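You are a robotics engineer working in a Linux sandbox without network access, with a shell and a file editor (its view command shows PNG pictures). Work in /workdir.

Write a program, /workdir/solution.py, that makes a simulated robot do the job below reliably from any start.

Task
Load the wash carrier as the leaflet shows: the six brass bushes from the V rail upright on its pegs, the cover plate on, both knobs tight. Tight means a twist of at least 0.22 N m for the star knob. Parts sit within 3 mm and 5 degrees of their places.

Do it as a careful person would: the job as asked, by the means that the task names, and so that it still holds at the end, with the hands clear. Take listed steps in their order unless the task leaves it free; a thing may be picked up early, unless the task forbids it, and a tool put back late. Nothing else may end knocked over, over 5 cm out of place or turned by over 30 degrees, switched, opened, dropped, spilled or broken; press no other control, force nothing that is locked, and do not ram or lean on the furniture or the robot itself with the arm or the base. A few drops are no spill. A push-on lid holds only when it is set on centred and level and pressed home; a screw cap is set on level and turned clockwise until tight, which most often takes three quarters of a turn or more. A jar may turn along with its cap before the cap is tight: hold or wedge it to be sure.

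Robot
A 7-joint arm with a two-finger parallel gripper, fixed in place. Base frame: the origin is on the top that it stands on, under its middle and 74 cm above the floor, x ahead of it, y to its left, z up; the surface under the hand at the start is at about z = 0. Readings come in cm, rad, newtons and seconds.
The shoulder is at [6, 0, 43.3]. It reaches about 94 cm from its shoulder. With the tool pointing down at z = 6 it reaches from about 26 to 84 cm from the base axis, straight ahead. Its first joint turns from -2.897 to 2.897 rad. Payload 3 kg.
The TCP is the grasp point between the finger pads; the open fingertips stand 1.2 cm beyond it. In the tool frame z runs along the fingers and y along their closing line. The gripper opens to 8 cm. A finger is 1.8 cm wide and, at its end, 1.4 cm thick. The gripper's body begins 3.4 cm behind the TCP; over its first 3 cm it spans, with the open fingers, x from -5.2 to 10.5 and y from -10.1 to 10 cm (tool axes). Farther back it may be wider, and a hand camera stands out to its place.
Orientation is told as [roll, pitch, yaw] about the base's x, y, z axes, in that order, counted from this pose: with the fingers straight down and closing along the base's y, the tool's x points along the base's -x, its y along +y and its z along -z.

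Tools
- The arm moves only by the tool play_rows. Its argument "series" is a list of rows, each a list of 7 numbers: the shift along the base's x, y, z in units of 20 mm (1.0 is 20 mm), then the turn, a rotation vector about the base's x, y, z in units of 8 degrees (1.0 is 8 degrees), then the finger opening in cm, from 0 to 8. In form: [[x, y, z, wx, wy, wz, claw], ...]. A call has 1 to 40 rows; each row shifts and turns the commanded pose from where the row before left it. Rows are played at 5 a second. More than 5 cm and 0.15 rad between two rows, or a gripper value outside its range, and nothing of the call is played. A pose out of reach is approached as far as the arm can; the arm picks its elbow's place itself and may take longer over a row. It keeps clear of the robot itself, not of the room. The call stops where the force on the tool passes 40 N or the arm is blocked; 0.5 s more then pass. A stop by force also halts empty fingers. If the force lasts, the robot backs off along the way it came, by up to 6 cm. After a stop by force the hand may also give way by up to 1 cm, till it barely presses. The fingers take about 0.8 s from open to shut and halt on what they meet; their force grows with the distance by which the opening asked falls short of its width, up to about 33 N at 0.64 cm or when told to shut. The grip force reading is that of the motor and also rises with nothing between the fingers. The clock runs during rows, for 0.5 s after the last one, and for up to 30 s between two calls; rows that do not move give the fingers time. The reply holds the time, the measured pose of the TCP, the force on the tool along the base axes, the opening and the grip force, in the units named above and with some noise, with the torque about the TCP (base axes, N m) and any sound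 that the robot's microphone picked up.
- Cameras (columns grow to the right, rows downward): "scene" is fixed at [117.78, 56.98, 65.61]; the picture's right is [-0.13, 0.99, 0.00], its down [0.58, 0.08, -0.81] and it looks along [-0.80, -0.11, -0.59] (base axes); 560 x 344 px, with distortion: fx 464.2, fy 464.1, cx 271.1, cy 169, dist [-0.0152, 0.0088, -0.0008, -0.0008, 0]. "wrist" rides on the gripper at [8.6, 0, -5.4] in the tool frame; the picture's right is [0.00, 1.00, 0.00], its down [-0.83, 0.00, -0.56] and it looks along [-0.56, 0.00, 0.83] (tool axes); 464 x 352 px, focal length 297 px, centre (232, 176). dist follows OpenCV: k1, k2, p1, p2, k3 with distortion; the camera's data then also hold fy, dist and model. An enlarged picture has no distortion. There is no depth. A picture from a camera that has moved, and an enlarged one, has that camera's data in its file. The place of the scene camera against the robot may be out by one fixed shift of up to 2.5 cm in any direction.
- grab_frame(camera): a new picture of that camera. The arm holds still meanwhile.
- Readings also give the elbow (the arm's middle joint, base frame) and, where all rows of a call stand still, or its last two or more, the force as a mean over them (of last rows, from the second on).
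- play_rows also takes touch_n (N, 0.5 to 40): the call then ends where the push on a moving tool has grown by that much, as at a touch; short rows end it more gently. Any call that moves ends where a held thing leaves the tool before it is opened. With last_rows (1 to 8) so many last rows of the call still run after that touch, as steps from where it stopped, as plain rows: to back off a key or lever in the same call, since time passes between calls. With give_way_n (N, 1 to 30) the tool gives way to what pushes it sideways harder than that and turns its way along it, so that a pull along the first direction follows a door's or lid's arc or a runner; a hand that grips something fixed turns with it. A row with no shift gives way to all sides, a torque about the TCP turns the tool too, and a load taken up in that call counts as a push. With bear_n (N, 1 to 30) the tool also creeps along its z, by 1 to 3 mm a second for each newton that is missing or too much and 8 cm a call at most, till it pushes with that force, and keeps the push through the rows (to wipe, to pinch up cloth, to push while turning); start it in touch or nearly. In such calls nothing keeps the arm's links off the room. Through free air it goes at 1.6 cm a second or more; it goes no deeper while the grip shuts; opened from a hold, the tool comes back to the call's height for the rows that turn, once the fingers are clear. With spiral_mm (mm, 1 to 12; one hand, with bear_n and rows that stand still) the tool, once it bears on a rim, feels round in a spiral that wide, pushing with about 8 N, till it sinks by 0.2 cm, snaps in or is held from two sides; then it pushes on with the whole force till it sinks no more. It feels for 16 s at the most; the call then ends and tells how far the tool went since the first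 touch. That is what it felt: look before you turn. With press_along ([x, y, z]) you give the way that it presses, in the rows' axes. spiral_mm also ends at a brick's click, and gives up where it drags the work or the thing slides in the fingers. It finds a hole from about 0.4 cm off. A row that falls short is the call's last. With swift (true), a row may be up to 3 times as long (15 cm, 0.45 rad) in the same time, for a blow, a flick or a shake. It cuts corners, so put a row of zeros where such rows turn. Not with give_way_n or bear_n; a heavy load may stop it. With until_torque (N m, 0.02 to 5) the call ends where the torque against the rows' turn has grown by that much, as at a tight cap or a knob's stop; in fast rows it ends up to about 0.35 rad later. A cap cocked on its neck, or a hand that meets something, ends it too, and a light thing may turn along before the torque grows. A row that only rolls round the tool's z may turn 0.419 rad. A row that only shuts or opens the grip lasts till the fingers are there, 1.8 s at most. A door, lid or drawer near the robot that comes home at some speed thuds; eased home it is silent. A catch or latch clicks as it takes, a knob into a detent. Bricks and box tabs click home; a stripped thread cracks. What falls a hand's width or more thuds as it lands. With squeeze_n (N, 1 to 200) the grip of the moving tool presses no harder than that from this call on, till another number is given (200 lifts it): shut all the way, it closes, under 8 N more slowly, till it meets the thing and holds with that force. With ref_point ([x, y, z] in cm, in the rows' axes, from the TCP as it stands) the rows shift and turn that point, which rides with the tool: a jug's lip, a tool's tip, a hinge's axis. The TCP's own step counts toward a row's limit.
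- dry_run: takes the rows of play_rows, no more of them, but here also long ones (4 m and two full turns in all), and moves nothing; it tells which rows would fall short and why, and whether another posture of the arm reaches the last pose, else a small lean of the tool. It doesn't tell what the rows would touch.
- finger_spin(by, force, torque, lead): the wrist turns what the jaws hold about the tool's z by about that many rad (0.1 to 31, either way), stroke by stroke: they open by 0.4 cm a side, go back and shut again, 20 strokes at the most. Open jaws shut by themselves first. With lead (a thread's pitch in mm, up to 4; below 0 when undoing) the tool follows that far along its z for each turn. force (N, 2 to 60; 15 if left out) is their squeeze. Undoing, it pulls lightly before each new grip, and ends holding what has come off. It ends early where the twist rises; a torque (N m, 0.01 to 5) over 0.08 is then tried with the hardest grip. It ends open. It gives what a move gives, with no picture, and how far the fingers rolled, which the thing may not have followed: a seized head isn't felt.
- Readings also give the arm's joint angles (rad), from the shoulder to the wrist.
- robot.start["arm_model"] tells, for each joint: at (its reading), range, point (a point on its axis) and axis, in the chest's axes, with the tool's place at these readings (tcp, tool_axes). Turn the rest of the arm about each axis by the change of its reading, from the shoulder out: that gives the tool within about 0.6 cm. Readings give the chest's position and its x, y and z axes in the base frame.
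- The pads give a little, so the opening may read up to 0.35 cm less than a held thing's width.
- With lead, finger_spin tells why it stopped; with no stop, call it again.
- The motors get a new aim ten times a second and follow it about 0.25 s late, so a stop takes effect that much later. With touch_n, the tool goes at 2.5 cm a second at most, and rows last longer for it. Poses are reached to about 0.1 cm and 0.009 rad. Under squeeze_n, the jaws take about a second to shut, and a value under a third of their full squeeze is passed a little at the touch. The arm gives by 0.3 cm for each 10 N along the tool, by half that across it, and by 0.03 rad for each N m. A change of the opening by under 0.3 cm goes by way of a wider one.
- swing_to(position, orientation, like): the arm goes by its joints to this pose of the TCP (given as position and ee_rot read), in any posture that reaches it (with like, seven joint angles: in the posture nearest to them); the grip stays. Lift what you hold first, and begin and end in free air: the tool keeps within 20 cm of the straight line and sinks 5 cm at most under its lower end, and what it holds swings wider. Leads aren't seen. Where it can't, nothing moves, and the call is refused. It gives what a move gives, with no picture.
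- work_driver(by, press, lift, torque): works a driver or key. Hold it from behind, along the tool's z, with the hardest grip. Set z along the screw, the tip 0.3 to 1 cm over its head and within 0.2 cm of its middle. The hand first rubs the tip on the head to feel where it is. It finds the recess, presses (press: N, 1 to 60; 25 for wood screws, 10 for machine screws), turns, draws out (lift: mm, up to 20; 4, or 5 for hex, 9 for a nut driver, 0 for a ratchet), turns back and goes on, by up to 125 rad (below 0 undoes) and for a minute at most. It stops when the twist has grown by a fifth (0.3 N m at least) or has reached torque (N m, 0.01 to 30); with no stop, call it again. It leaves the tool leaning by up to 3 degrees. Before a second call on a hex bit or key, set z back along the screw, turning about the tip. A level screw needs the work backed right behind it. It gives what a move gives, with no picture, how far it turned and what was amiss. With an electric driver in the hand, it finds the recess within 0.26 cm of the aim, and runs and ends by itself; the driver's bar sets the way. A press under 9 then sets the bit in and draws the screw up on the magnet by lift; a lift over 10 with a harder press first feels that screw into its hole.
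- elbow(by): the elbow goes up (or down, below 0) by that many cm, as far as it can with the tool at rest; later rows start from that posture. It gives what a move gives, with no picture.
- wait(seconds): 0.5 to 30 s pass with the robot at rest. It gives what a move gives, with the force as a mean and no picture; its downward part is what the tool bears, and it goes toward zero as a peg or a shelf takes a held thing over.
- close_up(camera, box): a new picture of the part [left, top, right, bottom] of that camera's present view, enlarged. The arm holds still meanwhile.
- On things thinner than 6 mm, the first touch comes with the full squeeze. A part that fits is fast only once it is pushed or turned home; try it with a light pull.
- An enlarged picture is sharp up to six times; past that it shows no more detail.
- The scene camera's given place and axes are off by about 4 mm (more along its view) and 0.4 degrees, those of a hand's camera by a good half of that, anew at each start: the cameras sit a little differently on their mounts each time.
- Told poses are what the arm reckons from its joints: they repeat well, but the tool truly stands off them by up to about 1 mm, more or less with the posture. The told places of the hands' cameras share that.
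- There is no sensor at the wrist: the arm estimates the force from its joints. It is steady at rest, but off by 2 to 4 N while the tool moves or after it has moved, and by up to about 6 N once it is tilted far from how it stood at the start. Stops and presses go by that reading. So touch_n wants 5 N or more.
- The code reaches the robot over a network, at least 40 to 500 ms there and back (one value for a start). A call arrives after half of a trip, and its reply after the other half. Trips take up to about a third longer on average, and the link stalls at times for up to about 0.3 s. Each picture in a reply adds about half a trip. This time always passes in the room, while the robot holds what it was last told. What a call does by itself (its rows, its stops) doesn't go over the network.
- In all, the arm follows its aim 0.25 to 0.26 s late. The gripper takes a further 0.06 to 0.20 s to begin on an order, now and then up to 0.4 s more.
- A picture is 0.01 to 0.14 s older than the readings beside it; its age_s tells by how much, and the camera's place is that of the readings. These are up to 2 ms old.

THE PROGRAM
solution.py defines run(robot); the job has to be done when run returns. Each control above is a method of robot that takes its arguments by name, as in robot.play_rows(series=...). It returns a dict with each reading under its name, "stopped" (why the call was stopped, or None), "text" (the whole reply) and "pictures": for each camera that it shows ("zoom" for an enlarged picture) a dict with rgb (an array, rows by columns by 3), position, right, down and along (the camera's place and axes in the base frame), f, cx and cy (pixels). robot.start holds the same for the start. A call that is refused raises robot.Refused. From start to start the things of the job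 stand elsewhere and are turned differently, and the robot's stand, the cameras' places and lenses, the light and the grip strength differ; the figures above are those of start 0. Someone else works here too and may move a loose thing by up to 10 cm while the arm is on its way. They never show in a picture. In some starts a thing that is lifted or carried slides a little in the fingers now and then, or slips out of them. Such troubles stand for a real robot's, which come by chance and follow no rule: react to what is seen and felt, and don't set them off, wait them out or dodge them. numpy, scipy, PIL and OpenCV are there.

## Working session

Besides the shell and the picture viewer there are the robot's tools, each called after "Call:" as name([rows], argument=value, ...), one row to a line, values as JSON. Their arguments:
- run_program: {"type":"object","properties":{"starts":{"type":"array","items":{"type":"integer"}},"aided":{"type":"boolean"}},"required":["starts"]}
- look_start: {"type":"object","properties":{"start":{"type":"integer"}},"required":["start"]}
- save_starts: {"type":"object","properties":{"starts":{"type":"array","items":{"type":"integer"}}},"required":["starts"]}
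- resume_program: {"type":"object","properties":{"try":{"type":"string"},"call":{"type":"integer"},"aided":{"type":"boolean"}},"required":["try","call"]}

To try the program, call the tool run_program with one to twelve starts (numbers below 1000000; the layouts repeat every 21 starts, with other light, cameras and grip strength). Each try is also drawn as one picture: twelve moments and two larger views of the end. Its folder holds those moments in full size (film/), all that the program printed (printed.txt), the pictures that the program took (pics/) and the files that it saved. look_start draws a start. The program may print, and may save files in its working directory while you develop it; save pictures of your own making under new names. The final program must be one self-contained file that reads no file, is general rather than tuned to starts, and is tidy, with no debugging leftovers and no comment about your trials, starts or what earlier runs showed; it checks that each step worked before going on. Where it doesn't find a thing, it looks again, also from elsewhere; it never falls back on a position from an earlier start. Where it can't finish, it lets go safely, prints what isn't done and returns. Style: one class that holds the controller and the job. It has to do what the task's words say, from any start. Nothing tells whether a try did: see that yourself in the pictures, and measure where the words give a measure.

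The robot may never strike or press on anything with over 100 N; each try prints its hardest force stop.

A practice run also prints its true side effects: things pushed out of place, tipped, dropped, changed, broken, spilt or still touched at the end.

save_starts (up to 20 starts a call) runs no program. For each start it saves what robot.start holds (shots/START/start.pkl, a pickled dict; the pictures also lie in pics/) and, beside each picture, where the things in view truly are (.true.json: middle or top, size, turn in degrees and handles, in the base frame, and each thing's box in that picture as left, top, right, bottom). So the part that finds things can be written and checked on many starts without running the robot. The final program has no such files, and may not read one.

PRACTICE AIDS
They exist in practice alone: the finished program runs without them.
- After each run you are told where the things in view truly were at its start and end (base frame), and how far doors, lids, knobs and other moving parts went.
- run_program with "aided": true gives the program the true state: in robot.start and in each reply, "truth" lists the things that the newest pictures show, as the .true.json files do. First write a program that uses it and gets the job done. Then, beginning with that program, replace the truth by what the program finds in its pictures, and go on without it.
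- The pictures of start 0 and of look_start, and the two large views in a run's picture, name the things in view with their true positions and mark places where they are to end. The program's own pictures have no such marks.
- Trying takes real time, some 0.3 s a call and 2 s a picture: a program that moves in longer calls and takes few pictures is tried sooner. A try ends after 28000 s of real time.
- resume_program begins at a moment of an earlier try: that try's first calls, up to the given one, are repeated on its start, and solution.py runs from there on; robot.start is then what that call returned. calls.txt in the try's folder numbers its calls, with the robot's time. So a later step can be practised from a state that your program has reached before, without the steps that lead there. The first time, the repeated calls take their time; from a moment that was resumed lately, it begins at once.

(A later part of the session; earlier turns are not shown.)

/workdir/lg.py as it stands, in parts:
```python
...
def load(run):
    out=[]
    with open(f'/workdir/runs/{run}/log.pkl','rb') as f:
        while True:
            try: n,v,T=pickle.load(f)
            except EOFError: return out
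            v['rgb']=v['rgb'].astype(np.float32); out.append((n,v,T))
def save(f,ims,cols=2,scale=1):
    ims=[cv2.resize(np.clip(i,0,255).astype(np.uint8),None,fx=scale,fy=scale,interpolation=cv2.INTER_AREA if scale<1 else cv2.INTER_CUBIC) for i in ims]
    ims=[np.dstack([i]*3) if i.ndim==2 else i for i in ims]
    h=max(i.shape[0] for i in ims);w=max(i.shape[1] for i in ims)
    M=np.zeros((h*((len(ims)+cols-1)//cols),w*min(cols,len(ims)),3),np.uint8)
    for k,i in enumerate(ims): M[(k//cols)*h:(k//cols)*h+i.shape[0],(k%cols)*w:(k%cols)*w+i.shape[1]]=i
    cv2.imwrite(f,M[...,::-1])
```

```bash
cd /workdir && cat src/30_find.py
```

```text
    # ------------------------------------------------------------------ finding things

    def find_rail(self):
        """Looks round from high up for the row of bushes and the carrier; the rail's y points away from the carrier."""
        offset = self.tool[:3, 3] - self.shoulder
        views = []
        for bearing in np.arctan2(offset[1], offset[0]) + np.array([0, -0.7, 0.7, -1.4, 1.4, -2.1, 2.1]):
            target = place(flat(*self.shoulder[:2], bearing), (44, 0, 0))
            view = self.look_from(target, 62, bearing + np.array([1, -1, 0]) * np.pi / 2, (0, 10 * DEG), 0.5)
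            if view is None:
                continue
            views.append(self.balance(view))
            row, row_score = self.match(self.chart(views, RAIL_AXIS_HEIGHT, 'brass'), (3 * BUSH_PITCH - 0.5, 2.4), 0, 3)
            carrier, carrier_score = self.match(self.chart(views, CARRIER_TOP, 'white', 'mat'), CARRIER_HALF, 0, 2.5)
            if row_score > 0.4 and carrier_score > 0.5:
                self.rail = row if place(inverse(row), carrier[:3, 3])[1] < 0 else row @ flat(0, 0, np.pi)
                return views
        raise RuntimeError('the rail and the carrier were not found')

    def survey(self):
        """Looks at the table from above, from more places while something is missing, and notes what is where."""
        self.move(shifted(self.tool, UP * max(0.0, min(42 - self.tool[2, 3], 10))), speed=15.0)
        first = self.rail is None
        views = self.find_rail() if first else []
        outward = np.sign(place(inverse(self.rail), self.shoulder)[0]) * -1
        across = yaw_of(self.rail) + np.array([1, -1, 0, 2]) * np.pi / 2
        places = [(-14, -5), (28, -5), (-18, 12), (14, 10), (5, -22), (46, -12), (-34, -18)]
        for count, (along, aside) in enumerate(places):
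            view = self.look_from(place(self.rail, (outward * along, aside, 0)), 58, across, cost=1.0)
            if view is not None:
                views.append(self.balance(view))
            if count and views:
                if first:
                    self.fit_rail(views)
                if self.read_table(views):
                    break
        self.need(self.carrier is not None, 'the carrier was not found')
        return views

    def read_table(self, views):
        """Notes what the pictures show; tells whether all that is needed next was among it."""
        self.find_leaflet(views)
        found = self.find_cover(views) & self.find_carrier(views)
        if not found:
            return False
        self.find_bushes(views)
        self.find_knobs(views)
        self.find_free_table(views)
        if len(self.filled) + len(self.bushes) < len(PEGS):
            self.find_stray_bushes(views)
        return (len(self.filled) + len(self.bushes) >= len(PEGS)
                and (not self.cover_on or len(self.knobs) + len(self.knobs_on) >= len(STUDS)))

    def fit_rail(self, views):
        row = lying(*self.rail[:2, 3], yaw_of(self.rail), RAIL_AXIS_HEIGHT)
        outline = functools.partial(self.flank_outline, half_length=2.5 * BUSH_PITCH + BUSH_LENGTH / 2)
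        row, _ = self.best_of(views, outline, spread(row, span(1, 0.25), [0], span(2, 0.5), [0], span(0.04, 0.01)),
                              goldness, 0.4)
        row, _ = self.fit(views, [(outline, goldness)], row, (1, 0, 1, 0, 0.05, 0), (0.6, 0.4))
        self.rail = flat(*row[:2, 3], np.arctan2(row[1, 2], row[0, 2]))

    def find_leaflet(self, views):
        """Finds the leaflet's stand behind the rail; if it doesn't show, it is taken to stand close behind it."""
        frames = spread(self.rail @ pose((0, 16, 0)), span(20, 2), span(12, 1.2), [0], [0], [0], span(0.44, 0.04))
        leaflet, score = self.best_of(views, self.leaflet_outline, frames, whiteness, 1.2, 60.0)
        if score > 0.4:
            self.leaflet, _ = self.fit(views, [(self.leaflet_outline, whiteness)], leaflet, (2, 2, 0, 0, 0, 0.1),
                                       (1.5, 0.7))
        elif self.leaflet is None:
            self.leaflet = self.rail @ pose((0, 5, 0))

    def find_cover(self, views):
        """Finds the cover, on the table or higher up, and notes whether it is seated on the carrier."""
        best, best_share = None, 0.45
        for height in (0.0, COVER_SEAT, 4.0):
            cover, score = self.match(self.chart(views, height + COVER_THICKNESS, 'blue'), COVER_HALF, 0, 2.5)
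            if score > 0.4 and best_share < 0.7:
                cover, share = self.fit_cover(views, shifted(cover, UP * height), height > 0, (1.5, 0.8, 0.4))
                if share > best_share:
                    best, best_share = cover, share
        if best is not None:
            self.cover = best
        return best is not None

    def fit_cover(self, views, cover, raised, reaches=(0.8, 0.4, 0.2)):
        doubt = (1, 1, 1, 0.1, 0.1, 0.1) if raised else (1, 1, 0, 0, 0, 0.1)
        return self.fit(views, [(self.cover_outline, blueness)], cover, doubt, reaches,
                        [block(cover, (*np.negative(HANDLE_HALF), 0.8), (*HANDLE_HALF, HANDLE_TOP))])

    def find_carrier(self, views):
        """Finds the carrier, by the cover where that lies on it."""
        covered = self.cover is not None and self.cover[2, 3] > COVER_SEAT - 1.0
        if covered:
            carrier = level(self.cover)
        else:
            carrier, score = self.match(self.chart(views, CARRIER_TOP, 'white', 'mat'), CARRIER_HALF, 0, 2.5)
            if score < 0.35:
                return False
        before = self.rail if self.carrier is None else self.carrier
        carrier = flat(*carrier[:2, 3], yaw_of(before) + wrap(yaw_of(carrier) - yaw_of(before), np.pi))
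        seated = covered and self.cover[2, 3] < COVER_SEAT + 0.5 and tilt_of(self.cover) < 2 * DEG
        if seated or self.carrier is None or not covered:
            self.carrier = carrier
        self.cover_on = seated
        return covered or self.fit_carrier(views, (1.2, 0.6, 0.3))

    def fit_carrier(self, views, reaches=(0.6, 0.3, 0.2), hidden_by=(), mount_doubt=(0,) * 6):
        """Corrects the carrier's place by its outline; tells whether the outline was found."""
        carrier, share = self.fit(views, [(self.carrier_outline, whiteness)], self.carrier, (1, 1, 0, 0, 0, 0.1), reaches,
                                  self.solids(('table', 'carrier')) + list(hidden_by), mount_doubt)
        if share > 0.55:
            self.carrier = carrier
        return share > 0.55

    def calibrate(self):
        """Finds how the wrist camera sits on its mount, from pictures of the carrier taken from all sides."""
        middle, views = place(self.carrier, (0, 0, CARRIER_TOP)), []
        for side, distance, slant in ((1, 29, 0), (0, 33, 25), (-1, 27, 0), (2, 30, 20)):
            views.append(self.look_from(middle, distance, [yaw_of(self.carrier) + side * np.pi / 2],
                                        np.array([slant, slant + 10, slant - 12]) * DEG))
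        views = [view for view in views if view is not None]
        self.need(len(views) > 1, 'the camera could not be taken round the carrier')
        shares = [self.fit([view], [(self.carrier_outline, whiteness)], self.carrier, (0.3, 0.3, 0.3, 0, 0, 0.01),
                           (0.8, 0.4, 0.3))[1] for view in views]
        self.need(min(shares) > 0.5, 'the carrier has been moved')
        self.need(self.fit_carrier(views, (0.8, 0.4, 0.2, 0.2), mount_doubt=(0.2,) * 3 + (0.004,) * 3),
                  'the carrier has been moved')
        self.calibrated = True

    def seat(self, peg):
        """The pose of a bush on a peg."""
        return self.carrier @ pose((*PEGS[peg], CARRIER_TOP + BUSH_LENGTH / 2))

    def find_bushes(self, views):
        """Notes which pegs bear a bush and where bushes lie in the rail."""
        if self.cover[2, 3] < COVER_SEAT - 1.0:
            self.filled = [peg for peg in range(len(PEGS)) if self.bears_bush(views, peg)]
        along = span(RAIL_HALF_LENGTH, 0.2)
        points = place(self.rail, np.stack(np.meshgrid(along, span(1.6, 0.4), RAIL_AXIS_HEIGHT + 0.6), -1)[:, :, 0])
        brass = np.ones(len(along))
        for view in views:
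            pixels = self.project(view, points)
            seen = self.sample(view['open'], pixels).min(0) > 0.99
            values = np.sort(self.sample(colour_classes(view['rgb'])['brass'], pixels), 0)[-3]
            brass = np.where(seen, np.minimum(brass, values), brass)
        stretches, _ = ndimage.label(ndimage.binary_closing(np.pad(brass > 0.4, 20), np.ones(13))[20:-20])
        self.bushes = []
        for (stretch,) in ndimage.find_objects(stretches):
            start, end = along[stretch][[0, -1]]
            count = int(round((end - start + 0.5) / BUSH_PITCH))
            for middle in (start + end) / 2 + BUSH_PITCH * (np.arange(count) - (count - 1) / 2):
                self.bushes.append(lying(*place(self.rail, (middle, 0, 0))[:2], yaw_of(self.rail), RAIL_AXIS_HEIGHT))
        self.bushes.sort(key=lambda bush: -np.linalg.norm(bush[:3, 3] - self.shoulder))

    def bears_bush(self, views, peg):
        """Whether the rim of a bush shows where it would be on a peg."""
        rim = place(self.seat(peg), ring((BUSH_RADIUS + BUSH_BORE) / 2, BUSH_LENGTH / 2))
        views = [view for view in views if self.in_sight(view, rim).mean() > 0.8]
        if not views:
            return peg in self.filled
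        view = max(views, key=lambda one: unit(self.eye(one)[:3, 3] - rim.mean(0))[2])
        brass = self.sample(colour_classes(view['rgb'])['brass'], self.project(view, rim))
        return brass[self.in_sight(view, rim)].mean() > (0.3 if peg in self.filled else 0.65)

    def find_stray_bushes(self, views):
        """Takes a closer look at brass that shows neither in the rail nor on the pegs."""
        grown = [(frame, half + 0.6, radius) for frame, half, radius in self.solids(('table', 'carrier', 'rail', 'plate'))]
        brass = ndimage.uniform_filter(np.maximum(self.chart(views, 4.0, 'brass', 'mat', grown), 0), 11)
        brass *= np.linalg.norm((CHART - self.shoulder)[..., :2], axis=2) < 88
        for _ in range(3):
            cell = np.unravel_index(brass.argmax(), brass.shape)
            if brass[cell] < 0.08 or len(self.filled) + len(self.bushes) >= len(PEGS):
                return
            brass *= np.linalg.norm(CHART - CHART[cell], axis=2) > 6.5
            view = self.look_from(CHART[cell] + UP * 4, 30)
            bush = None if view is None else self.recognise_bush(view, CHART[cell])
            if bush is not None and all(apart(bush, other)[0] > 4 for other in self.bushes):
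                self.bushes.insert(0, bush)

    def recognise_bush(self, view, spot):
        """The pose of a bush that stands or lies near a spot, or None."""
        floor = CARRIER_TOP * (distance_to([block(self.carrier, (*np.negative(CARRIER_HALF), -1), (*CARRIER_HALF, 1))],
                                           spot[None])[0] < 0)
        steps = span(3.5, 0.25)
        upright, rim_score = self.best_of([view], self.rim_outline,
                                          spread(pose(spot + UP * (floor + BUSH_LENGTH / 2)), steps, steps), goldness, 0.25)
        if rim_score > 0.55:
            return self.fit([view], [(self.rim_outline, goldness)], upright, (1, 1, 0, 0, 0, 0), (0.3, 0.2))[0]
        steps = span(3.2, 0.4)
        bush, score = max((self.best_of([view], self.flank_outline,
                                        spread(lying(*spot[:2], yaw, floor + BUSH_RADIUS), steps, [0], steps), goldness, 0.6)
                           for yaw in np.arange(0, 180, 7.5) * DEG), key=lambda found: found[1])
        if score > 0.5:
            return self.fit([view], [(self.flank_outline, goldness)], bush, (1, 0, 1, 0, 0.2, 0), (0.6, 0.4))[0]
        return None

    def within_bench(self):
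        """For each cell of the chart, how far it lies inside the outline round all that stands on the table."""
        feet = [corners_of(solid) for solid in self.solids(('table', 'clutter', 'stand'))]
        hull = cv2.convexHull(((np.vstack([ring(10.0), *feet]) - CHART[0, 0])[:, 1::-1] / CELL).round().astype(np.int32))
        inside = cv2.fillConvexPoly(np.zeros(CHART.shape[:2], np.uint8), hull, 1)
        return CELL * (cv2.distanceTransform(inside, cv2.DIST_L2, 3) - cv2.distanceTransform(1 - inside, cv2.DIST_L2, 3))

    def find_knobs(self, views):
        """Notes dark round spots on the mat as knobs; each is checked from close by before it is gripped."""
        self.knobs = []
        dark = self.chart(views, 1.6, 'dark', 'mat', self.solids(('table', 'clutter')))
        allowed = self.within_bench() > -14
        for _ in range(len(STUDS) - len(self.knobs_on)):
            for other in [knob[:3, 3] for knob in self.knobs] + self.false_knobs:
                allowed &= np.linalg.norm(CHART - other, axis=2) > 3.0
            knob, score = self.match(dark, (0, 0), 1.7, 1.8, allowed)
            if score > 0.4:
                self.knobs.append(knob)

    def find_free_table(self, views):
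        """Notes where the bare mat shows, and, the first time, what else lies about."""
        solids = self.solids(('table', 'clutter'))
        mat = self.chart(views, 0.0, 'mat', solids=solids)
        self.mat = mat > 0
        if self.clutter is None:
            grown = [(frame, half + 1.0, radius) for frame, half, radius in solids]
            other = (self.chart(views, 1.5, 'mat', solids=grown) < -0.3) & (self.chart(views, 1.5, 'dark', solids=grown) < 0)
            blobs, count = ndimage.label(ndimage.binary_opening(ndimage.binary_closing(other, iterations=2), iterations=2))
            self.clutter = []
            for label in range(1, count + 1):
                centre, size, angle = cv2.minAreaRect(CHART[blobs == label][:, :2].astype(np.float32))
                if min(size) > 2.5 and max(size) < 35 and np.linalg.norm(centre - self.shoulder[:2]) < 100:
                    half = np.array(size) / 2 + 0.5
                    self.clutter.append(block(flat(*centre, angle * DEG), (*-half, 0), (*half, 5.5)))

    def free_spots(self, radius):
        """Places on the bare mat with that much room round them, each with a cost, the best first."""
        bare = CELL * cv2.distanceTransform(ndimage.binary_closing(self.mat).astype(np.uint8), cv2.DIST_L2, 5)
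        reach = np.linalg.norm((CHART - self.shoulder)[..., :2], axis=2)
        inside = self.within_bench()
        usable = (bare > radius) & (inside > -3) & (reach > 22) & (reach < 77)
        spots = CHART[usable]
        room = np.minimum(distance_to(self.solids(('table',)), spots + UP * 0.4), bare[usable] + 1.0) - radius
        costs = (0.35 * np.maximum(5 - room, 0) + 0.2 * np.maximum(2 - inside[usable], 0)
                 + 0.04 * np.maximum(np.abs(reach[usable] - 50) - 14, 0)
                 + 0.02 * np.linalg.norm(spots - self.carrier[:3, 3], axis=1)
                 + 1.0 * (place(inverse(self.rail), spots)[:, 1] > 0))
        costs[room < 1.2] = np.inf
        found = []
        while len(found) < 24 and np.isfinite(costs).any():
            best = costs.argmin()
            found.append((spots[best, :2], costs[best]))
            costs[np.linalg.norm(spots - spots[best], axis=1) < 3.2] = np.inf
        return found
```

```bash
cd /workdir && cat old/src_v1/dev_bush.py old/src_v1/dev_run.py old/src_v1/dev_res.py; cat lg.py off.py fake.py lay.py mont.py tmp/a.py; ls runs runs/007_start1
```

```text
    def pick_options(self, bush):
        options = []
        for sign in (1, -1):
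            axis = bush[:3, 2] * sign
            heading = np.arctan2(-axis[1], -axis[0])
            for lean in (30, 26, 22, 18):
                for roll in (0, -7, 7, -14, 14):
                    grasp = tool_pose(bush[:3, 3] + axis * 1.65 + UP * (0.15 + abs(roll) * 0.01), heading, lean * DEG, roll * DEG) @ pose((0, 0, -0.3))
                    options.append({'cost': (30 - lean) * 0.12 + abs(roll) * 0.04, 'poses': [shifted(grasp, UP * 9), grasp], 'axis': axis, 'lean': lean, 'roll': roll})
        return options

    def spots(self):
        feet = [ring(10, 0), place(self.rail, shell((-24, -4, 0), (24, 4, 0), 99)),
                place(self.carrier, shell((*np.negative(CARRIER_HALF), 0), (*CARRIER_HALF, 0), 99)),
                place(self.cover, shell((*np.negative(COVER_HALF), 0), (*COVER_HALF, 0), 99)),
                place(self.leaflet, [(-20, 0, 0), (20, 0, 0)])] + [knob[None, :3, 3] for knob in self.knobs]
        hull = cv2.convexHull(np.vstack(feet)[:, :2].astype(np.float32))
        u, v = np.meshgrid(np.arange(-45, 50, 2.0), np.arange(-32, 20, 2.0))
        pts = place(self.rail, np.c_[u.ravel(), v.ravel(), np.full(u.size, 0.5)])
        free = distance_to(self.solids(('table',)), pts)
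        inside = np.array([cv2.pointPolygonTest(hull, tuple(p[:2]), True) for p in pts])
        r = np.hypot(*(pts - self.shoulder)[:, :2].T)
        score = np.minimum(free, 8) + np.minimum(inside, 3) - 0.1 * np.maximum(np.abs(r - 48) - 15, 0)
        ok = (free > 4.0) & (r > 22) & (r < 77) & (inside > 0.5)
        found = []
        for i in sorted(np.flatnonzero(ok), key=lambda i: -score[i]):
            if all(np.linalg.norm(pts[i, :2] - p) > 3.5 for p, _ in found):
                found.append((pts[i, :2], 0.3 * (11 - score[i])))
        return found[:24]

    stage = None
    def stage_options(self, held, places=None):
        options = []
        for spot, cost, heading in places or [(s, c, h) for s, c in self.spots() for h in np.arange(0, 360, 22.5) * DEG]:
            down = flat(*spot, 0, BUSH_LENGTH / 2) @ inverse(held)
            down = flat(*spot, heading - np.arctan2(-down[0, 1], down[1, 1]), BUSH_LENGTH / 2) @ inverse(held)
            again = tool_pose((*spot, BUSH_LENGTH - 1.2), heading)
            options.append({'cost': cost + 0.02 * np.linalg.norm(spot - self.carrier[:2, 3]), 'spot': spot, 'heading': heading, 'place': (spot, cost, heading),
                            'poses': [shifted(down, UP * 10), down, again, shifted(again, UP * 10)]})
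        return options

    def bush_points(self, held):
        return place(held, np.vstack([ring(BUSH_RADIUS, z) for z in (-3.35, -1.1, 1.1, 3.35)]))

    def one_bush(self, peg):
        import time
        self.snap('scene', 'scene'); self.from_truth(self.T)
        bush = self.bushes.pop()
        t = time.time(); plans = self.plans(self.pick_options(bush), 8.0)
        self.pr('pick', time.time() - t, ['%d %d %.1f %.1f' % (p['lean'], p['roll'], p['room'], p['cost']) for p in plans[:2]])
        self.bushes.append(bush); plan = self.go(plans); self.bushes.pop()
        self.pr(np.round(plan['posture'], 2)); self.say('pre'); self.snap('pre')
        self.move(plan['poses'][1], speed=8); self.say('down')
        self.grip(0); self.say('shut')
        side = unit(np.cross(UP, plan['axis']))
        held = inverse(self.tool) @ pose(bush[:3, 3], np.c_[side, np.cross(plan['axis'], side), plan['axis']])
        self.load = self.bush_points(held)
        self.move(plan['poses'][0], speed=8); self.say('lift'); self.snap('lift', show='bush')
        t = time.time(); plans = self.stage and self.plans(self.stage_options(held, self.stage), 7.5) or self.plans(self.stage_options(held), 7.5)
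        self.stage = [p['place'] for p in plans[:12]]
        self.pr('stage', time.time() - t, len(plans), ['%s %d %.1f %.1f' % (place(inverse(self.rail), (*p['spot'], 0))[:2].round(), p['heading'] / DEG, p['room'], p['cost']) for p in plans[:3]])
        plan = self.go(plans); self.pr(np.round(plan['posture'], 2)); self.say('above'); self.snap('above', show='bush')
        _, down, again, up = plan['poses']
        self.move(shifted(down, UP * 0.9), speed=8); self.say('near')
        self.move(shifted(down, -UP * 0.3), speed=1.5, touch_n=12); self.say('touch')
        self.grip(7.5); self.load = np.zeros((0, 3)); self.say('open')
        self.move(again); self.say('again'); self.snap('stood', show='bush')
        self.grip(0); self.say('shut')
        held = inverse(self.tool) @ flat(*plan['spot'], 0, BUSH_LENGTH / 2)
        self.load = self.bush_points(held)
        self.move(up); self.say('up')
        target = place(self.carrier, (*PEGS[peg], COVER_SEAT - 1.2))
        options = [{'cost': 0, 'poses': [tool_pose(target + UP * 11, yaw_of(self.carrier) + k * np.pi / 4), tool_pose(target, yaw_of(self.carrier) + k * np.pi / 4)]} for k in range(8)]
        plan = self.go(self.plans(options, 6.6)); self.say('over peg'); self.snap('over')
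        end = plan['poses'][1]
        self.move(shifted(end, UP * 3), speed=8)
        self.move(shifted(end, -UP * 0.2), speed=2.5, touch_n=12); self.say('seated')
        self.grip(6.6); self.load = np.zeros((0, 3)); self.filled.append(peg)
        self.move(shifted(end, UP * 8)); self.say('clear'); self.grip(8); self.snap('done', show='bush')

    def work(self):
        self.from_truth(self.robot.start['truth'])
        self.survey()
        for peg in range(6):
            self.one_bush(peg)
        self.snap('end', 'scene')


def run(robot):
    CarrierLoader(robot).work()
    def work(self):
        np.set_printoptions(precision=2, suppress=True, linewidth=170)
        self.from_truth(self.robot.start['truth'])
        self.move(pose(self.tool[:3, 3] * (1, 1, 0) + UP * 42, self.tool[:3, :3]), speed=18)
        b = -0.9
        at = lambda r, z, h: tool_pose((6 + r * np.cos(b), r * np.sin(b), z), b + h * DEG)
        home = lambda z, h: self.go(self.plans([{'cost': 0, 'poses': [at(42, z, h)]}], 8))
        if self.robot.start['position'][1] < 10:
            for z, h in ((12, 0), (12, 90), (12, 180), (18, 0), (18, 90), (22, -90)):
                home(z, h)
                for r in (30, 27, 24, 21):
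                    ok = self.move(at(r, z, h)); print(z, h, r, ok, np.array(apart(self.tool, at(r, z, h))), self.joints, self.reply.get('text')[:0], self.stopped)
                    if not ok: break
                self.move(at(42, z, h))
        else:
            for r, z, h in ((29.4, 18, 0), (29.4, 18, 90), (26, 13, 0), (26, 13, 90), (26, 13, 180), (24, 20, 90)):
                T = at(r, z, h); seeds = self.seeds(T); q, ok = self.solve(np.tile(T, (len(seeds), 1, 1)), seeds); seen = []
                for g in q[ok]:
                    if any(np.abs(g - s).max() < 0.5 for s in seen): continue
                    seen.append(g)
                    if not home(z + 3, h): return print('no home')
                    try:
                        self.note(self.robot.swing_to(position=T[:3, 3].tolist(), orientation=Rotation.from_matrix(T[:3, :3] @ TOOL_DOWN).as_euler('xyz').tolist(), like=g.tolist()))
                        print(r, z, h, g, 'ok', self.joints)
                    except self.robot.Refused as e: print(r, z, h, g, 'REFUSED')


def run(robot):
    CarrierLoader(robot).work()
import pickle,numpy as np,cv2
def load(run):
    out=[]
    with open(f'/workdir/runs/{run}/log.pkl','rb') as f:
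        while True:
            try: n,v,T=pickle.load(f)
            except EOFError: return out
            v['rgb']=v['rgb'].astype(np.float32); out.append((n,v,T))
def save(f,ims,cols=2,scale=1):
    ims=[cv2.resize(np.clip(i,0,255).astype(np.uint8),None,fx=scale,fy=scale,interpolation=cv2.INTER_AREA if scale<1 else cv2.INTER_CUBIC) for i in ims]
    ims=[np.dstack([i]*3) if i.ndim==2 else i for i in ims]
    h=max(i.shape[0] for i in ims);w=max(i.shape[1] for i in ims)
    M=np.zeros((h*((len(ims)+cols-1)//cols),w*min(cols,len(ims)),3),np.uint8)
    for k,i in enumerate(ims): M[(k//cols)*h:(k//cols)*h+i.shape[0],(k%cols)*w:(k%cols)*w+i.shape[1]]=i
    cv2.imwrite(f,M[...,::-1])
import sys; sys.path.insert(0,'/workdir')
import solution as S, fake, numpy as np, lg, cv2, time
from solution import *
np.set_printoptions(precision=2,suppress=True,linewidth=200)
def fresh(i):
    f=fake.Fake(i%21 if i%21<20 else 0,S); m=S.CarrierLoader(f); f.m=m; return m
def old(v,m):
    return {'rgb':v['rgb']*m.gain,'told':v['told'],'focal':float(np.ravel(v['focal'])[0]),'centre':v['centre'],'open':v['open'].astype(np.float32),'tool':v.get('tool')}
def xyw(f): return None if f is None else np.array([*f[:3,3],yaw_of(f)/DEG])
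def draw(m,v,parts,frame,im=None,col=(255,0,0)):
    im=np.clip(v['rgb'],0,255).astype(np.uint8).copy() if im is None else im
    for o in parts:
        e=o(place(inverse(frame),m.eye(v)[:3,3]))
        for p in m.project(v,place(frame,e[:,:3])): cv2.circle(im,tuple(np.clip(p*8,-9999,99999).round().astype(int)),7,col,-1,cv2.LINE_AA,3)
    return im
def top(m,spots=()):
    im=np.zeros((*CHART.shape[:2],3),np.uint8); im[m.mat]=(40,120,60)
    im[distance_to(m.solids(('table','clutter')),CHART+UP*0.3)<0]=(200,200,200)
    if m.clutter: im[distance_to(m.clutter,CHART+UP*0.3)<0]=(200,80,0)
    for k in m.knobs: im[np.linalg.norm(CHART-k[:3,3],axis=2)<2]=(255,0,255)
    for k in m.bushes: im[np.linalg.norm((CHART-k[:3,3])[...,:2],axis=2)<2]=(255,200,0)
    for s,c in spots: im[np.linalg.norm(CHART[...,:2]-s,axis=2)<0.8]=(0,255,255)
    return im
import numpy as np,json,pickle,sys
from scipy.spatial.transform import Rotation as Rot
class Fake:
    class Refused(Exception): pass
    def __init__(s,i,S):
        s.S=S; s.start=pickle.load(open(f'shots/{i}/start.pkl','rb')); s.start['truth']=json.load(open(f'shots/{i}/pics/000_scene.true.json'))['things']
        s.r={k:v for k,v in s.start.items() if k not in('arm_model',)}; s.m=None
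    def set(s,q):
        T=s.m.chain(np.array([q]))[0][0]; s.r=dict(s.r); s.r['joint angles']=list(q); s.r['position']=T[:3,3].round(2).tolist(); s.r['ee_rot']=Rot.from_matrix(T[:3,:3]@s.S.TOOL_DOWN).as_euler('xyz').round(4).tolist(); return s.r
    def swing_to(s,position,orientation,like): s.nsw=getattr(s,'nsw',0)+1; return s.set(like)
    def play_rows(s,series,**k):
        q=np.array(s.r['joint angles']); T=s.m.chain(q[None])[0][0]
        for r in series:
            T=s.S.pose(T[:3,3]+2*np.array(r[:3]),Rot.from_rotvec(np.radians(8*np.array(r[3:6]))).as_matrix()@T[:3,:3])
            q=s.m.solve(T[None],q[None],5,relax=False)[0][0]
        return s.set(q)
    def dry_run(s,series): return {'text':'ok'}
    def grab_frame(s,camera): return s.r
import json,numpy as np,cv2,glob
def things(i):
    T=[]
    for cam in('scene','wrist'):
        for t in json.load(open(f'shots/{i}/pics/000_{cam}.true.json'))['things']:
            if not any(u['name']==t['name'] and np.allclose(u['centre'],t['centre']) for u in T): T.append(t)
    return T
if __name__=='__main__':
    s=2.6; ims=[]
    for i in range(20):
        im=np.full((int(150*s),int(150*s),3),255,np.uint8); T=things(i)
        bs=np.array([t['centre'] for t in T if t['name']=='brass bush']); 
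        P=lambda p:(np.array([(p[0]+45)*s,(cy+75-p[1])*s])).round().astype(int)
        c=bs.mean(0); cy=c[1]*0.5
        d=bs[-1]-bs[0]; y=np.arctan2(d[1],d[0]); 
        lf=[t for t in T if t['name']=='leaflet']
        if lf: y=np.radians(lf[0]['yaw'])
        def rect(c,y,u0,u1,v0,v1,col):
            R=np.array([[np.cos(y),-np.sin(y)],[np.sin(y),np.cos(y)]])
            cv2.polylines(im,[np.array([P(np.array(c[:2])+R@q) for q in((u0,v0),(u1,v0),(u1,v1),(u0,v1))])],True,col,1)
        rect(c,y,-60,60,-32,43,(0,160,0)); rect(c,y,-24.2,24.2,-4,4,(90,90,90)); rect((0,0),0,-22,15,-13.3,23,(0,0,0))
        cv2.circle(im,tuple(P((6,0))),int(78*s),(200,200,200)); cv2.circle(im,tuple(P((6,0))),int(20*s),(200,200,200))
        for t in T:
            col={'wash carrier':(255,0,255),'brass bush':(0,160,220),'blue cover plate':(255,0,0),'star knob':(0,0,255),'leaflet':(120,120,120)}.get(t['name'],(0,200,200))
            a,b=t['size'][:2]
            rect(t['centre'],np.radians(t['yaw']),-a/2,a/2,-b/2,b/2,col)
        cv2.putText(im,f"{i} k{sum(t['name']=='star knob' for t in T)} b{len(bs)}",(3,14),0,0.5,(0,0,0)); ims.append(im)
    M=np.vstack([np.hstack(ims[r*5:r*5+5]) for r in range(4)]); cv2.imwrite('tmp/lay.png',M)
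import sys
from PIL import Image, ImageDraw
def mont(files,out,cols=3,scale=1,label=True):
    ims=[Image.open(f).convert('RGB') for f in files]
    ims=[im.resize((int(im.width*scale),int(im.height*scale)),Image.LANCZOS) for im in ims]
    w=max(i.width for i in ims);h=max(i.height for i in ims)
    M=Image.new('RGB',(w*min(cols,len(ims)),h*((len(ims)+cols-1)//cols)))
    for i,im in enumerate(ims):
        if label: ImageDraw.Draw(im).text((3,3),'/'.join(files[i].split('/')[-3:]).replace('pics/',''),fill=(255,255,0))
        M.paste(im,((i%cols)*w,(i//cols)*h))
    M.save(out)
if __name__=='__main__':
    mont(sys.argv[4:],sys.argv[1],int(sys.argv[2]),float(sys.argv[3]))
import sys; sys.path.insert(0,'.')
from off import *
ims=[]
for s in (0,1,15,19):
    m=fresh(s); L=lg.load(f'007_start{s}'); views=[m.balance(old(v,m)) for n,v,T in L[:2]]
    T={t['name']+str(t['centre']):t for n,v,T in L[:2] for t in T}.values()
    t0=time.time()
    row,a=m.match(m.chart(views[:1],RAIL_AXIS_HEIGHT,'brass'),(3*BUSH_PITCH-0.5,2.4),0,3); c,b=m.match(m.chart(views[:1],CARRIER_TOP,'white','mat'),CARRIER_HALF,0,2.5)
    m.rail=row if place(inverse(row),c[:3,3])[1]<0 else row@flat(0,0,np.pi); m.fit_rail(views); ok=m.read_table(views)
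    print(s,ok,'%.1fs'%(time.time()-t0),'scores %.2f %.2f'%(a,b),'gain',m.gain,'\n rail',xyw(m.rail),'car',xyw(m.carrier),'cov',xyw(m.cover),'leaf',xyw(m.leaflet@pose((0,9.65,0))),'\n knobs',[k[:2,3] for k in m.knobs],m.filled,np.array([place(inverse(m.rail),b[:3,3])[0] for b in m.bushes]))
    print(' true',np.mean([t['centre'][:2] for t in T if 'bush' in t['name']],0),[(t['centre'][:2],t['yaw']) for t in T if 'bush' not in t['name']])
    ims.append(top(m,m.free_spots(BUSH_RADIUS)))
lg.save('tmp/m.png',ims,2,1.5)
runs:
002_start1
003_start12
004_start12
005_start12
006_start12
007_start0
007_start1
007_start15
007_start19
008_start0
009_start0
010_start12
010_start15
010_start18
011_start12
011_start15

runs/007_start1:
calls.txt
film
film.png
log.pkl
log.txt
pics
printed.txt
solution.py
```

View /workdir/start0/pics/000_scene.png

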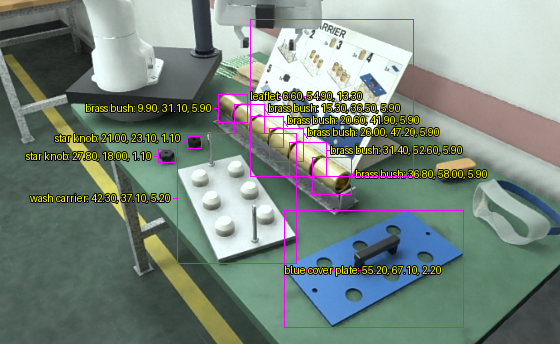

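```bash
cd /workdir && python -c "
import lg
L=lg.load('007_start1'); print([(i,n) for i,(n,v,T) in enumerate(L)])
ims=[v['rgb'] for n,v,T in L if n in('pre','lift','above','stood','over','done')]
lg.save('tmp/m.png',ims[:6]+ims[18:24],3,1)
"; sed -n 1,45p runs/007_start1/log.txt
```

```text
[(0, 'survey'), (1, 'survey'), (2, 'carrier'), (3, 'carrier'), (4, 'carrier'), (5, 'carrier'), (6, 'scene'), (7, 'pre'), (8, 'lift'), (9, 'above'), (10, 'stood'), (11, 'over'), (12, 'done'), (13, 'scene'), (14, 'pre'), (15, 'lift'), (16, 'above'), (17, 'stood'), (18, 'over'), (19, 'done'), (20, 'scene'), (21, 'pre'), (22, 'lift'), (23, 'above'), (24, 'stood'), (25, 'over'), (26, 'done'), (27, 'scene'), (28, 'pre'), (29, 'lift'), (30, 'above'), (31, 'stood'), (32, 'over'), (33, 'done'), (34, 'scene'), (35, 'pre'), (36, 'lift'), (37, 'above'), (38, 'stood'), (39, 'over'), (40, 'done'), (41, 'scene'), (42, 'pre'), (43, 'lift'), (44, 'above'), (45, 'stood'), (46, 'over'), (47, 'done'), (48, 'end')]
True [-1.03 -0.79  0.13  2.58 -0.22  1.3  -1.68]
True [-0.64  0.52  0.    1.18 -0.48  1.53 -1.39]
True [-0.94  0.16 -0.07  2.52 -0.94  0.58 -0.92]
True [-1.05 -0.04 -0.18  2.64 -0.04  0.58 -0.36]
True [-1.32  0.37 -0.08  2.22  0.56  0.9   0.58]
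True [-1.72  0.2   0.51  2.5  -0.14  0.35 -3.4 ]
  22.4 survey: p=[25.08, -45.52, 23.02] rot=[0.002, 0.131, 2.306] f=[1.0, -0.5, -0.2] m=[0.1, 0.15, 0.13] gap=7.99 g=0.0 
[ 23.4 -43.7   0. ] -48.0
[ 2.33804629e+01 -4.37588442e+01 -1.32358673e-02] -47.711557605530565 0.9865671641791045 [-0.09210726  0.04615182 -0.35714059] [ 0.13443625 -0.05402281 -0.03651174]
pick 0.15614652633666992 ['30 0 1.8 0.5', '30 -7 1.5 0.8']
[-0.83  1.01  0.09  1.18 -0.07  1.48 -3.1 ]
  26.4 pre: p=[52.26, -45.05, 15.36] rot=[0.0, -0.52, 2.354] f=[1.1, -2.4, 1.5] m=[0.23, 0.24, 0.31] gap=7.99 g=0.0 
  29.1 down: p=[52.16, -45.1, 6.35] rot=[-0.002, -0.524, 2.365] f=[0.5, -1.3, 1.4] m=[0.21, 0.25, 0.34] gap=7.99 g=0.0 
  30.9 shut: p=[52.15, -45.07, 6.34] rot=[-0.002, -0.524, 2.36] f=[0.2, -1.1, 0.6] m=[0.29, 0.3, 0.17] gap=5.29 g=23.4 
  33.1 lift: p=[52.19, -45.15, 15.36] rot=[-0.003, -0.527, 2.362] f=[0.0, -0.1, -5.3] m=[0.05, 0.21, 0.2] gap=5.29 g=22.9 
   truth lift [([24.0, -17.0, 5.9], 45.0, 90), ([29.4, -22.3, 5.9], 45.0, 90), ([34.8, -27.7, 5.9], 45.0, 90), ([40.2, -33.1, 5.9], 45.0, 90), ([45.5, -38.5, 5.9], 45.0, 90), ([50.9, -43.9, 14.9], -15.0, 90)]
stage 2.772252082824707 9 ['[33. -6.] 67 1.4 3.2', '[33. -2.] 202 0.9 3.6', '[33. -2.] 90 1.0 5.0']
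[-0.22  1.21 -0.69  1.35 -0.67  0.69 -1.12]
  40.9 above: p=[56.71, -57.54, 15.06] rot=[0.005, 1.047, 1.181] f=[2.5, -0.6, -7.8] m=[-0.04, -0.02, -0.23] gap=5.29 g=22.9 
   truth above [([24.0, -17.0, 5.9], 45.0, 90), ([29.4, -22.3, 5.9], 45.0, 90), ([34.8, -27.7, 5.9], 45.0, 90), ([40.2, -33.1, 5.9], 45.0, 90), ([45.5, -38.5, 5.9], 45.0, 90), ([56.5, -57.9, 13.3], -113.0, 1)]
  43.5 near: p=[56.79, -57.61, 6.02] rot=[0.003, 1.047, 1.18] f=[1.5, -0.1, -6.4] m=[0.16, -0.02, 0.01] gap=5.29 g=22.4 
  45.5 touch: p=[56.74, -57.61, 5.1] rot=[0.0, 1.044, 1.176] f=[2.8, -3.0, 0.9] m=[0.25, -0.02, -0.12] gap=5.29 g=23.0 
  47.6 open: p=[56.74, -57.6, 5.1] rot=[0.002, 1.046, 1.177] f=[1.7, -0.6, -2.4] m=[0.02, -0.08, -0.06] gap=7.49 g=0.0 
  50.6 again: p=[56.56, -57.92, 5.27] rot=[-0.009, 0.0, 1.181] f=[2.1, -0.5, 0.0] m=[0.12, 0.39, 0.24] gap=7.49 g=0.1 
   truth stood [([24.0, -17.0, 5.9], 45.0, 90), ([29.4, -22.3, 5.9], 45.0, 90), ([34.8, -27.7, 5.9], 45.0, 90), ([40.2, -33.1, 5.9], 45.0, 90), ([45.5, -38.5, 5.9], 45.0, 90), ([56.6, -58.0, 3.4], -113.0, 0)]
  52.8 shut: p=[56.58, -57.89, 5.26] rot=[-0.005, 0.0, 1.18] f=[2.4, -0.6, 0.6] m=[0.2, 0.41, 0.28] gap=5.31 g=23.3 
  54.9 up: p=[56.49, -57.92, 15.48] rot=[0.0, -0.004, 1.18] f=[1.2, -1.1, -6.6] m=[0.27, 0.27, 0.25] gap=5.29 g=23.2 
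  58.6 over peg: p=[20.8, -34.4, 17.93] rot=[0.004, -0.004, 0.73] f=[1.6, -2.0, -6.1] m=[0.36, 0.21, 0.1] gap=5.29 g=22.9 
  63.6 seated: p=[20.8, -34.44, 6.71] rot=[0.0, -0.003, 0.731] f=[1.8, -1.3, -5.4] m=[0.31, 0.21, 0.24] gap=5.29 g=23.3 
  66.7 clear: p=[20.87, -34.43, 14.96] rot=[0.0, -0.003, 0.731] f=[0.7, -1.4, 0.2] m=[0.24, 0.05, 0.04] gap=6.59 g=0.1 
   truth done [([24.0, -17.0, 5.9], 45.0, 90), ([29.4, -22.3, 5.9], 45.0, 90), ([34.8, -27.7, 5.9], 45.0, 90), ([40.2, -33.1, 5.9], 45.0, 90), ([45.5, -38.5, 5.9], 45.0, 90), ([20.7, -34.5, 4.8], -138.0, 0)]
pick 0.1449568271636963 ['30 0 1.3 0.5', '30 7 1.2 0.8']
[-0.75  0.76 -0.03  1.64  0.02  1.26 -3.15]
  71.4 pre: p=[46.84, -39.74, 15.35] rot=[0.0, -0.522, 2.361] f=[0.6, -2.2, -0.6] m=[0.42, 0.32, 0.04] gap=7.99 g=0.0 
  74.0 down: p=[46.79, -39.7, 6.38] rot=[0.0, -0.522, 2.36] f=[1.0, -1.7, 1.4] m=[0.26, -0.01, 0.3] gap=7.99 g=0.0 
  75.8 shut: p=[46.77, -39.71, 6.38] rot=[0.0, -0.522, 2.354] f=[0.9, -1.7, 1.0] m=[0.3, 0.09, 0.39] gap=5.29 g=23.1 
  77.9 lift: p=[46.87, -39.75, 15.37] rot=[0.0, -0.524, 2.354] f=[1.3, -1.6, -6.2] m=[0.32, 0.23, 0.19] gap=5.29 g=23.3 
   truth lift [([24.0, -17.0, 5.9], 45.0, 90), ([29.4, -22.3, 5.9], 45.0, 90), ([34.8, -27.7, 5.9], 45.0, 90), ([40.2, -33.1, 5.9], 45.0, 90), ([45.6, -38.5, 14.9], 47.0, 90), ([20.7, -34.5, 4.8], -138.0, 0)]
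stage 0.21729230880737305 8 ['[33. -6.] 67 1.4 3.2', '[33. -2.] 202 1.0 3.4', '[33. -2.] 90 1.0 3.8']
[-0.22  1.21 -0.69  1.35 -0.67  0.69 -1.12]
  83.4 above: p=[56.78, -57.54, 15.06] rot=[-0.008, 1.043, 1.169] f=[2.5, -1.4, -8.2] m=[0.23, -0.09, -0.11] gap=5.29 g=22.6 
   truth above [([24.0, -17.0, 5.9], 45.0, 90), ([29.4, -22.3, 5.9], 45.0, 90), ([34.8, -27.7, 5.9], 45.0, 90), ([40.2, -33.1, 5.9], 45.0, 90), ([56.6, -57.9, 13.3], -113.0, 0), ([20.7, -34.5, 4.8], -138.0, 0)]
  86.0 near: p=[56.66, -57.53, 6.05] rot=[-0.009, 1.056, 1.175] f=[2.3, -1.9, -8.3] m=[0.23, 0.02, -0.09] gap=5.29 g=23.2 
  88.0 touch: p=[56.78, -57.61, 5.1] rot=[-0.004, 1.051, 1.173] f=[-1.3, -0.7, 2.7] m=[0.35, 0.13, 0.03] gap=5.29 g=23.5 
  90.1 open: p=[56.79, -57.6, 5.11] rot=[-0.004, 1.049, 1.173] f=[0.4, 0.4, -0.4] m=[0.13, 0.11, 0.07] gap=7.49 g=0.1 
```

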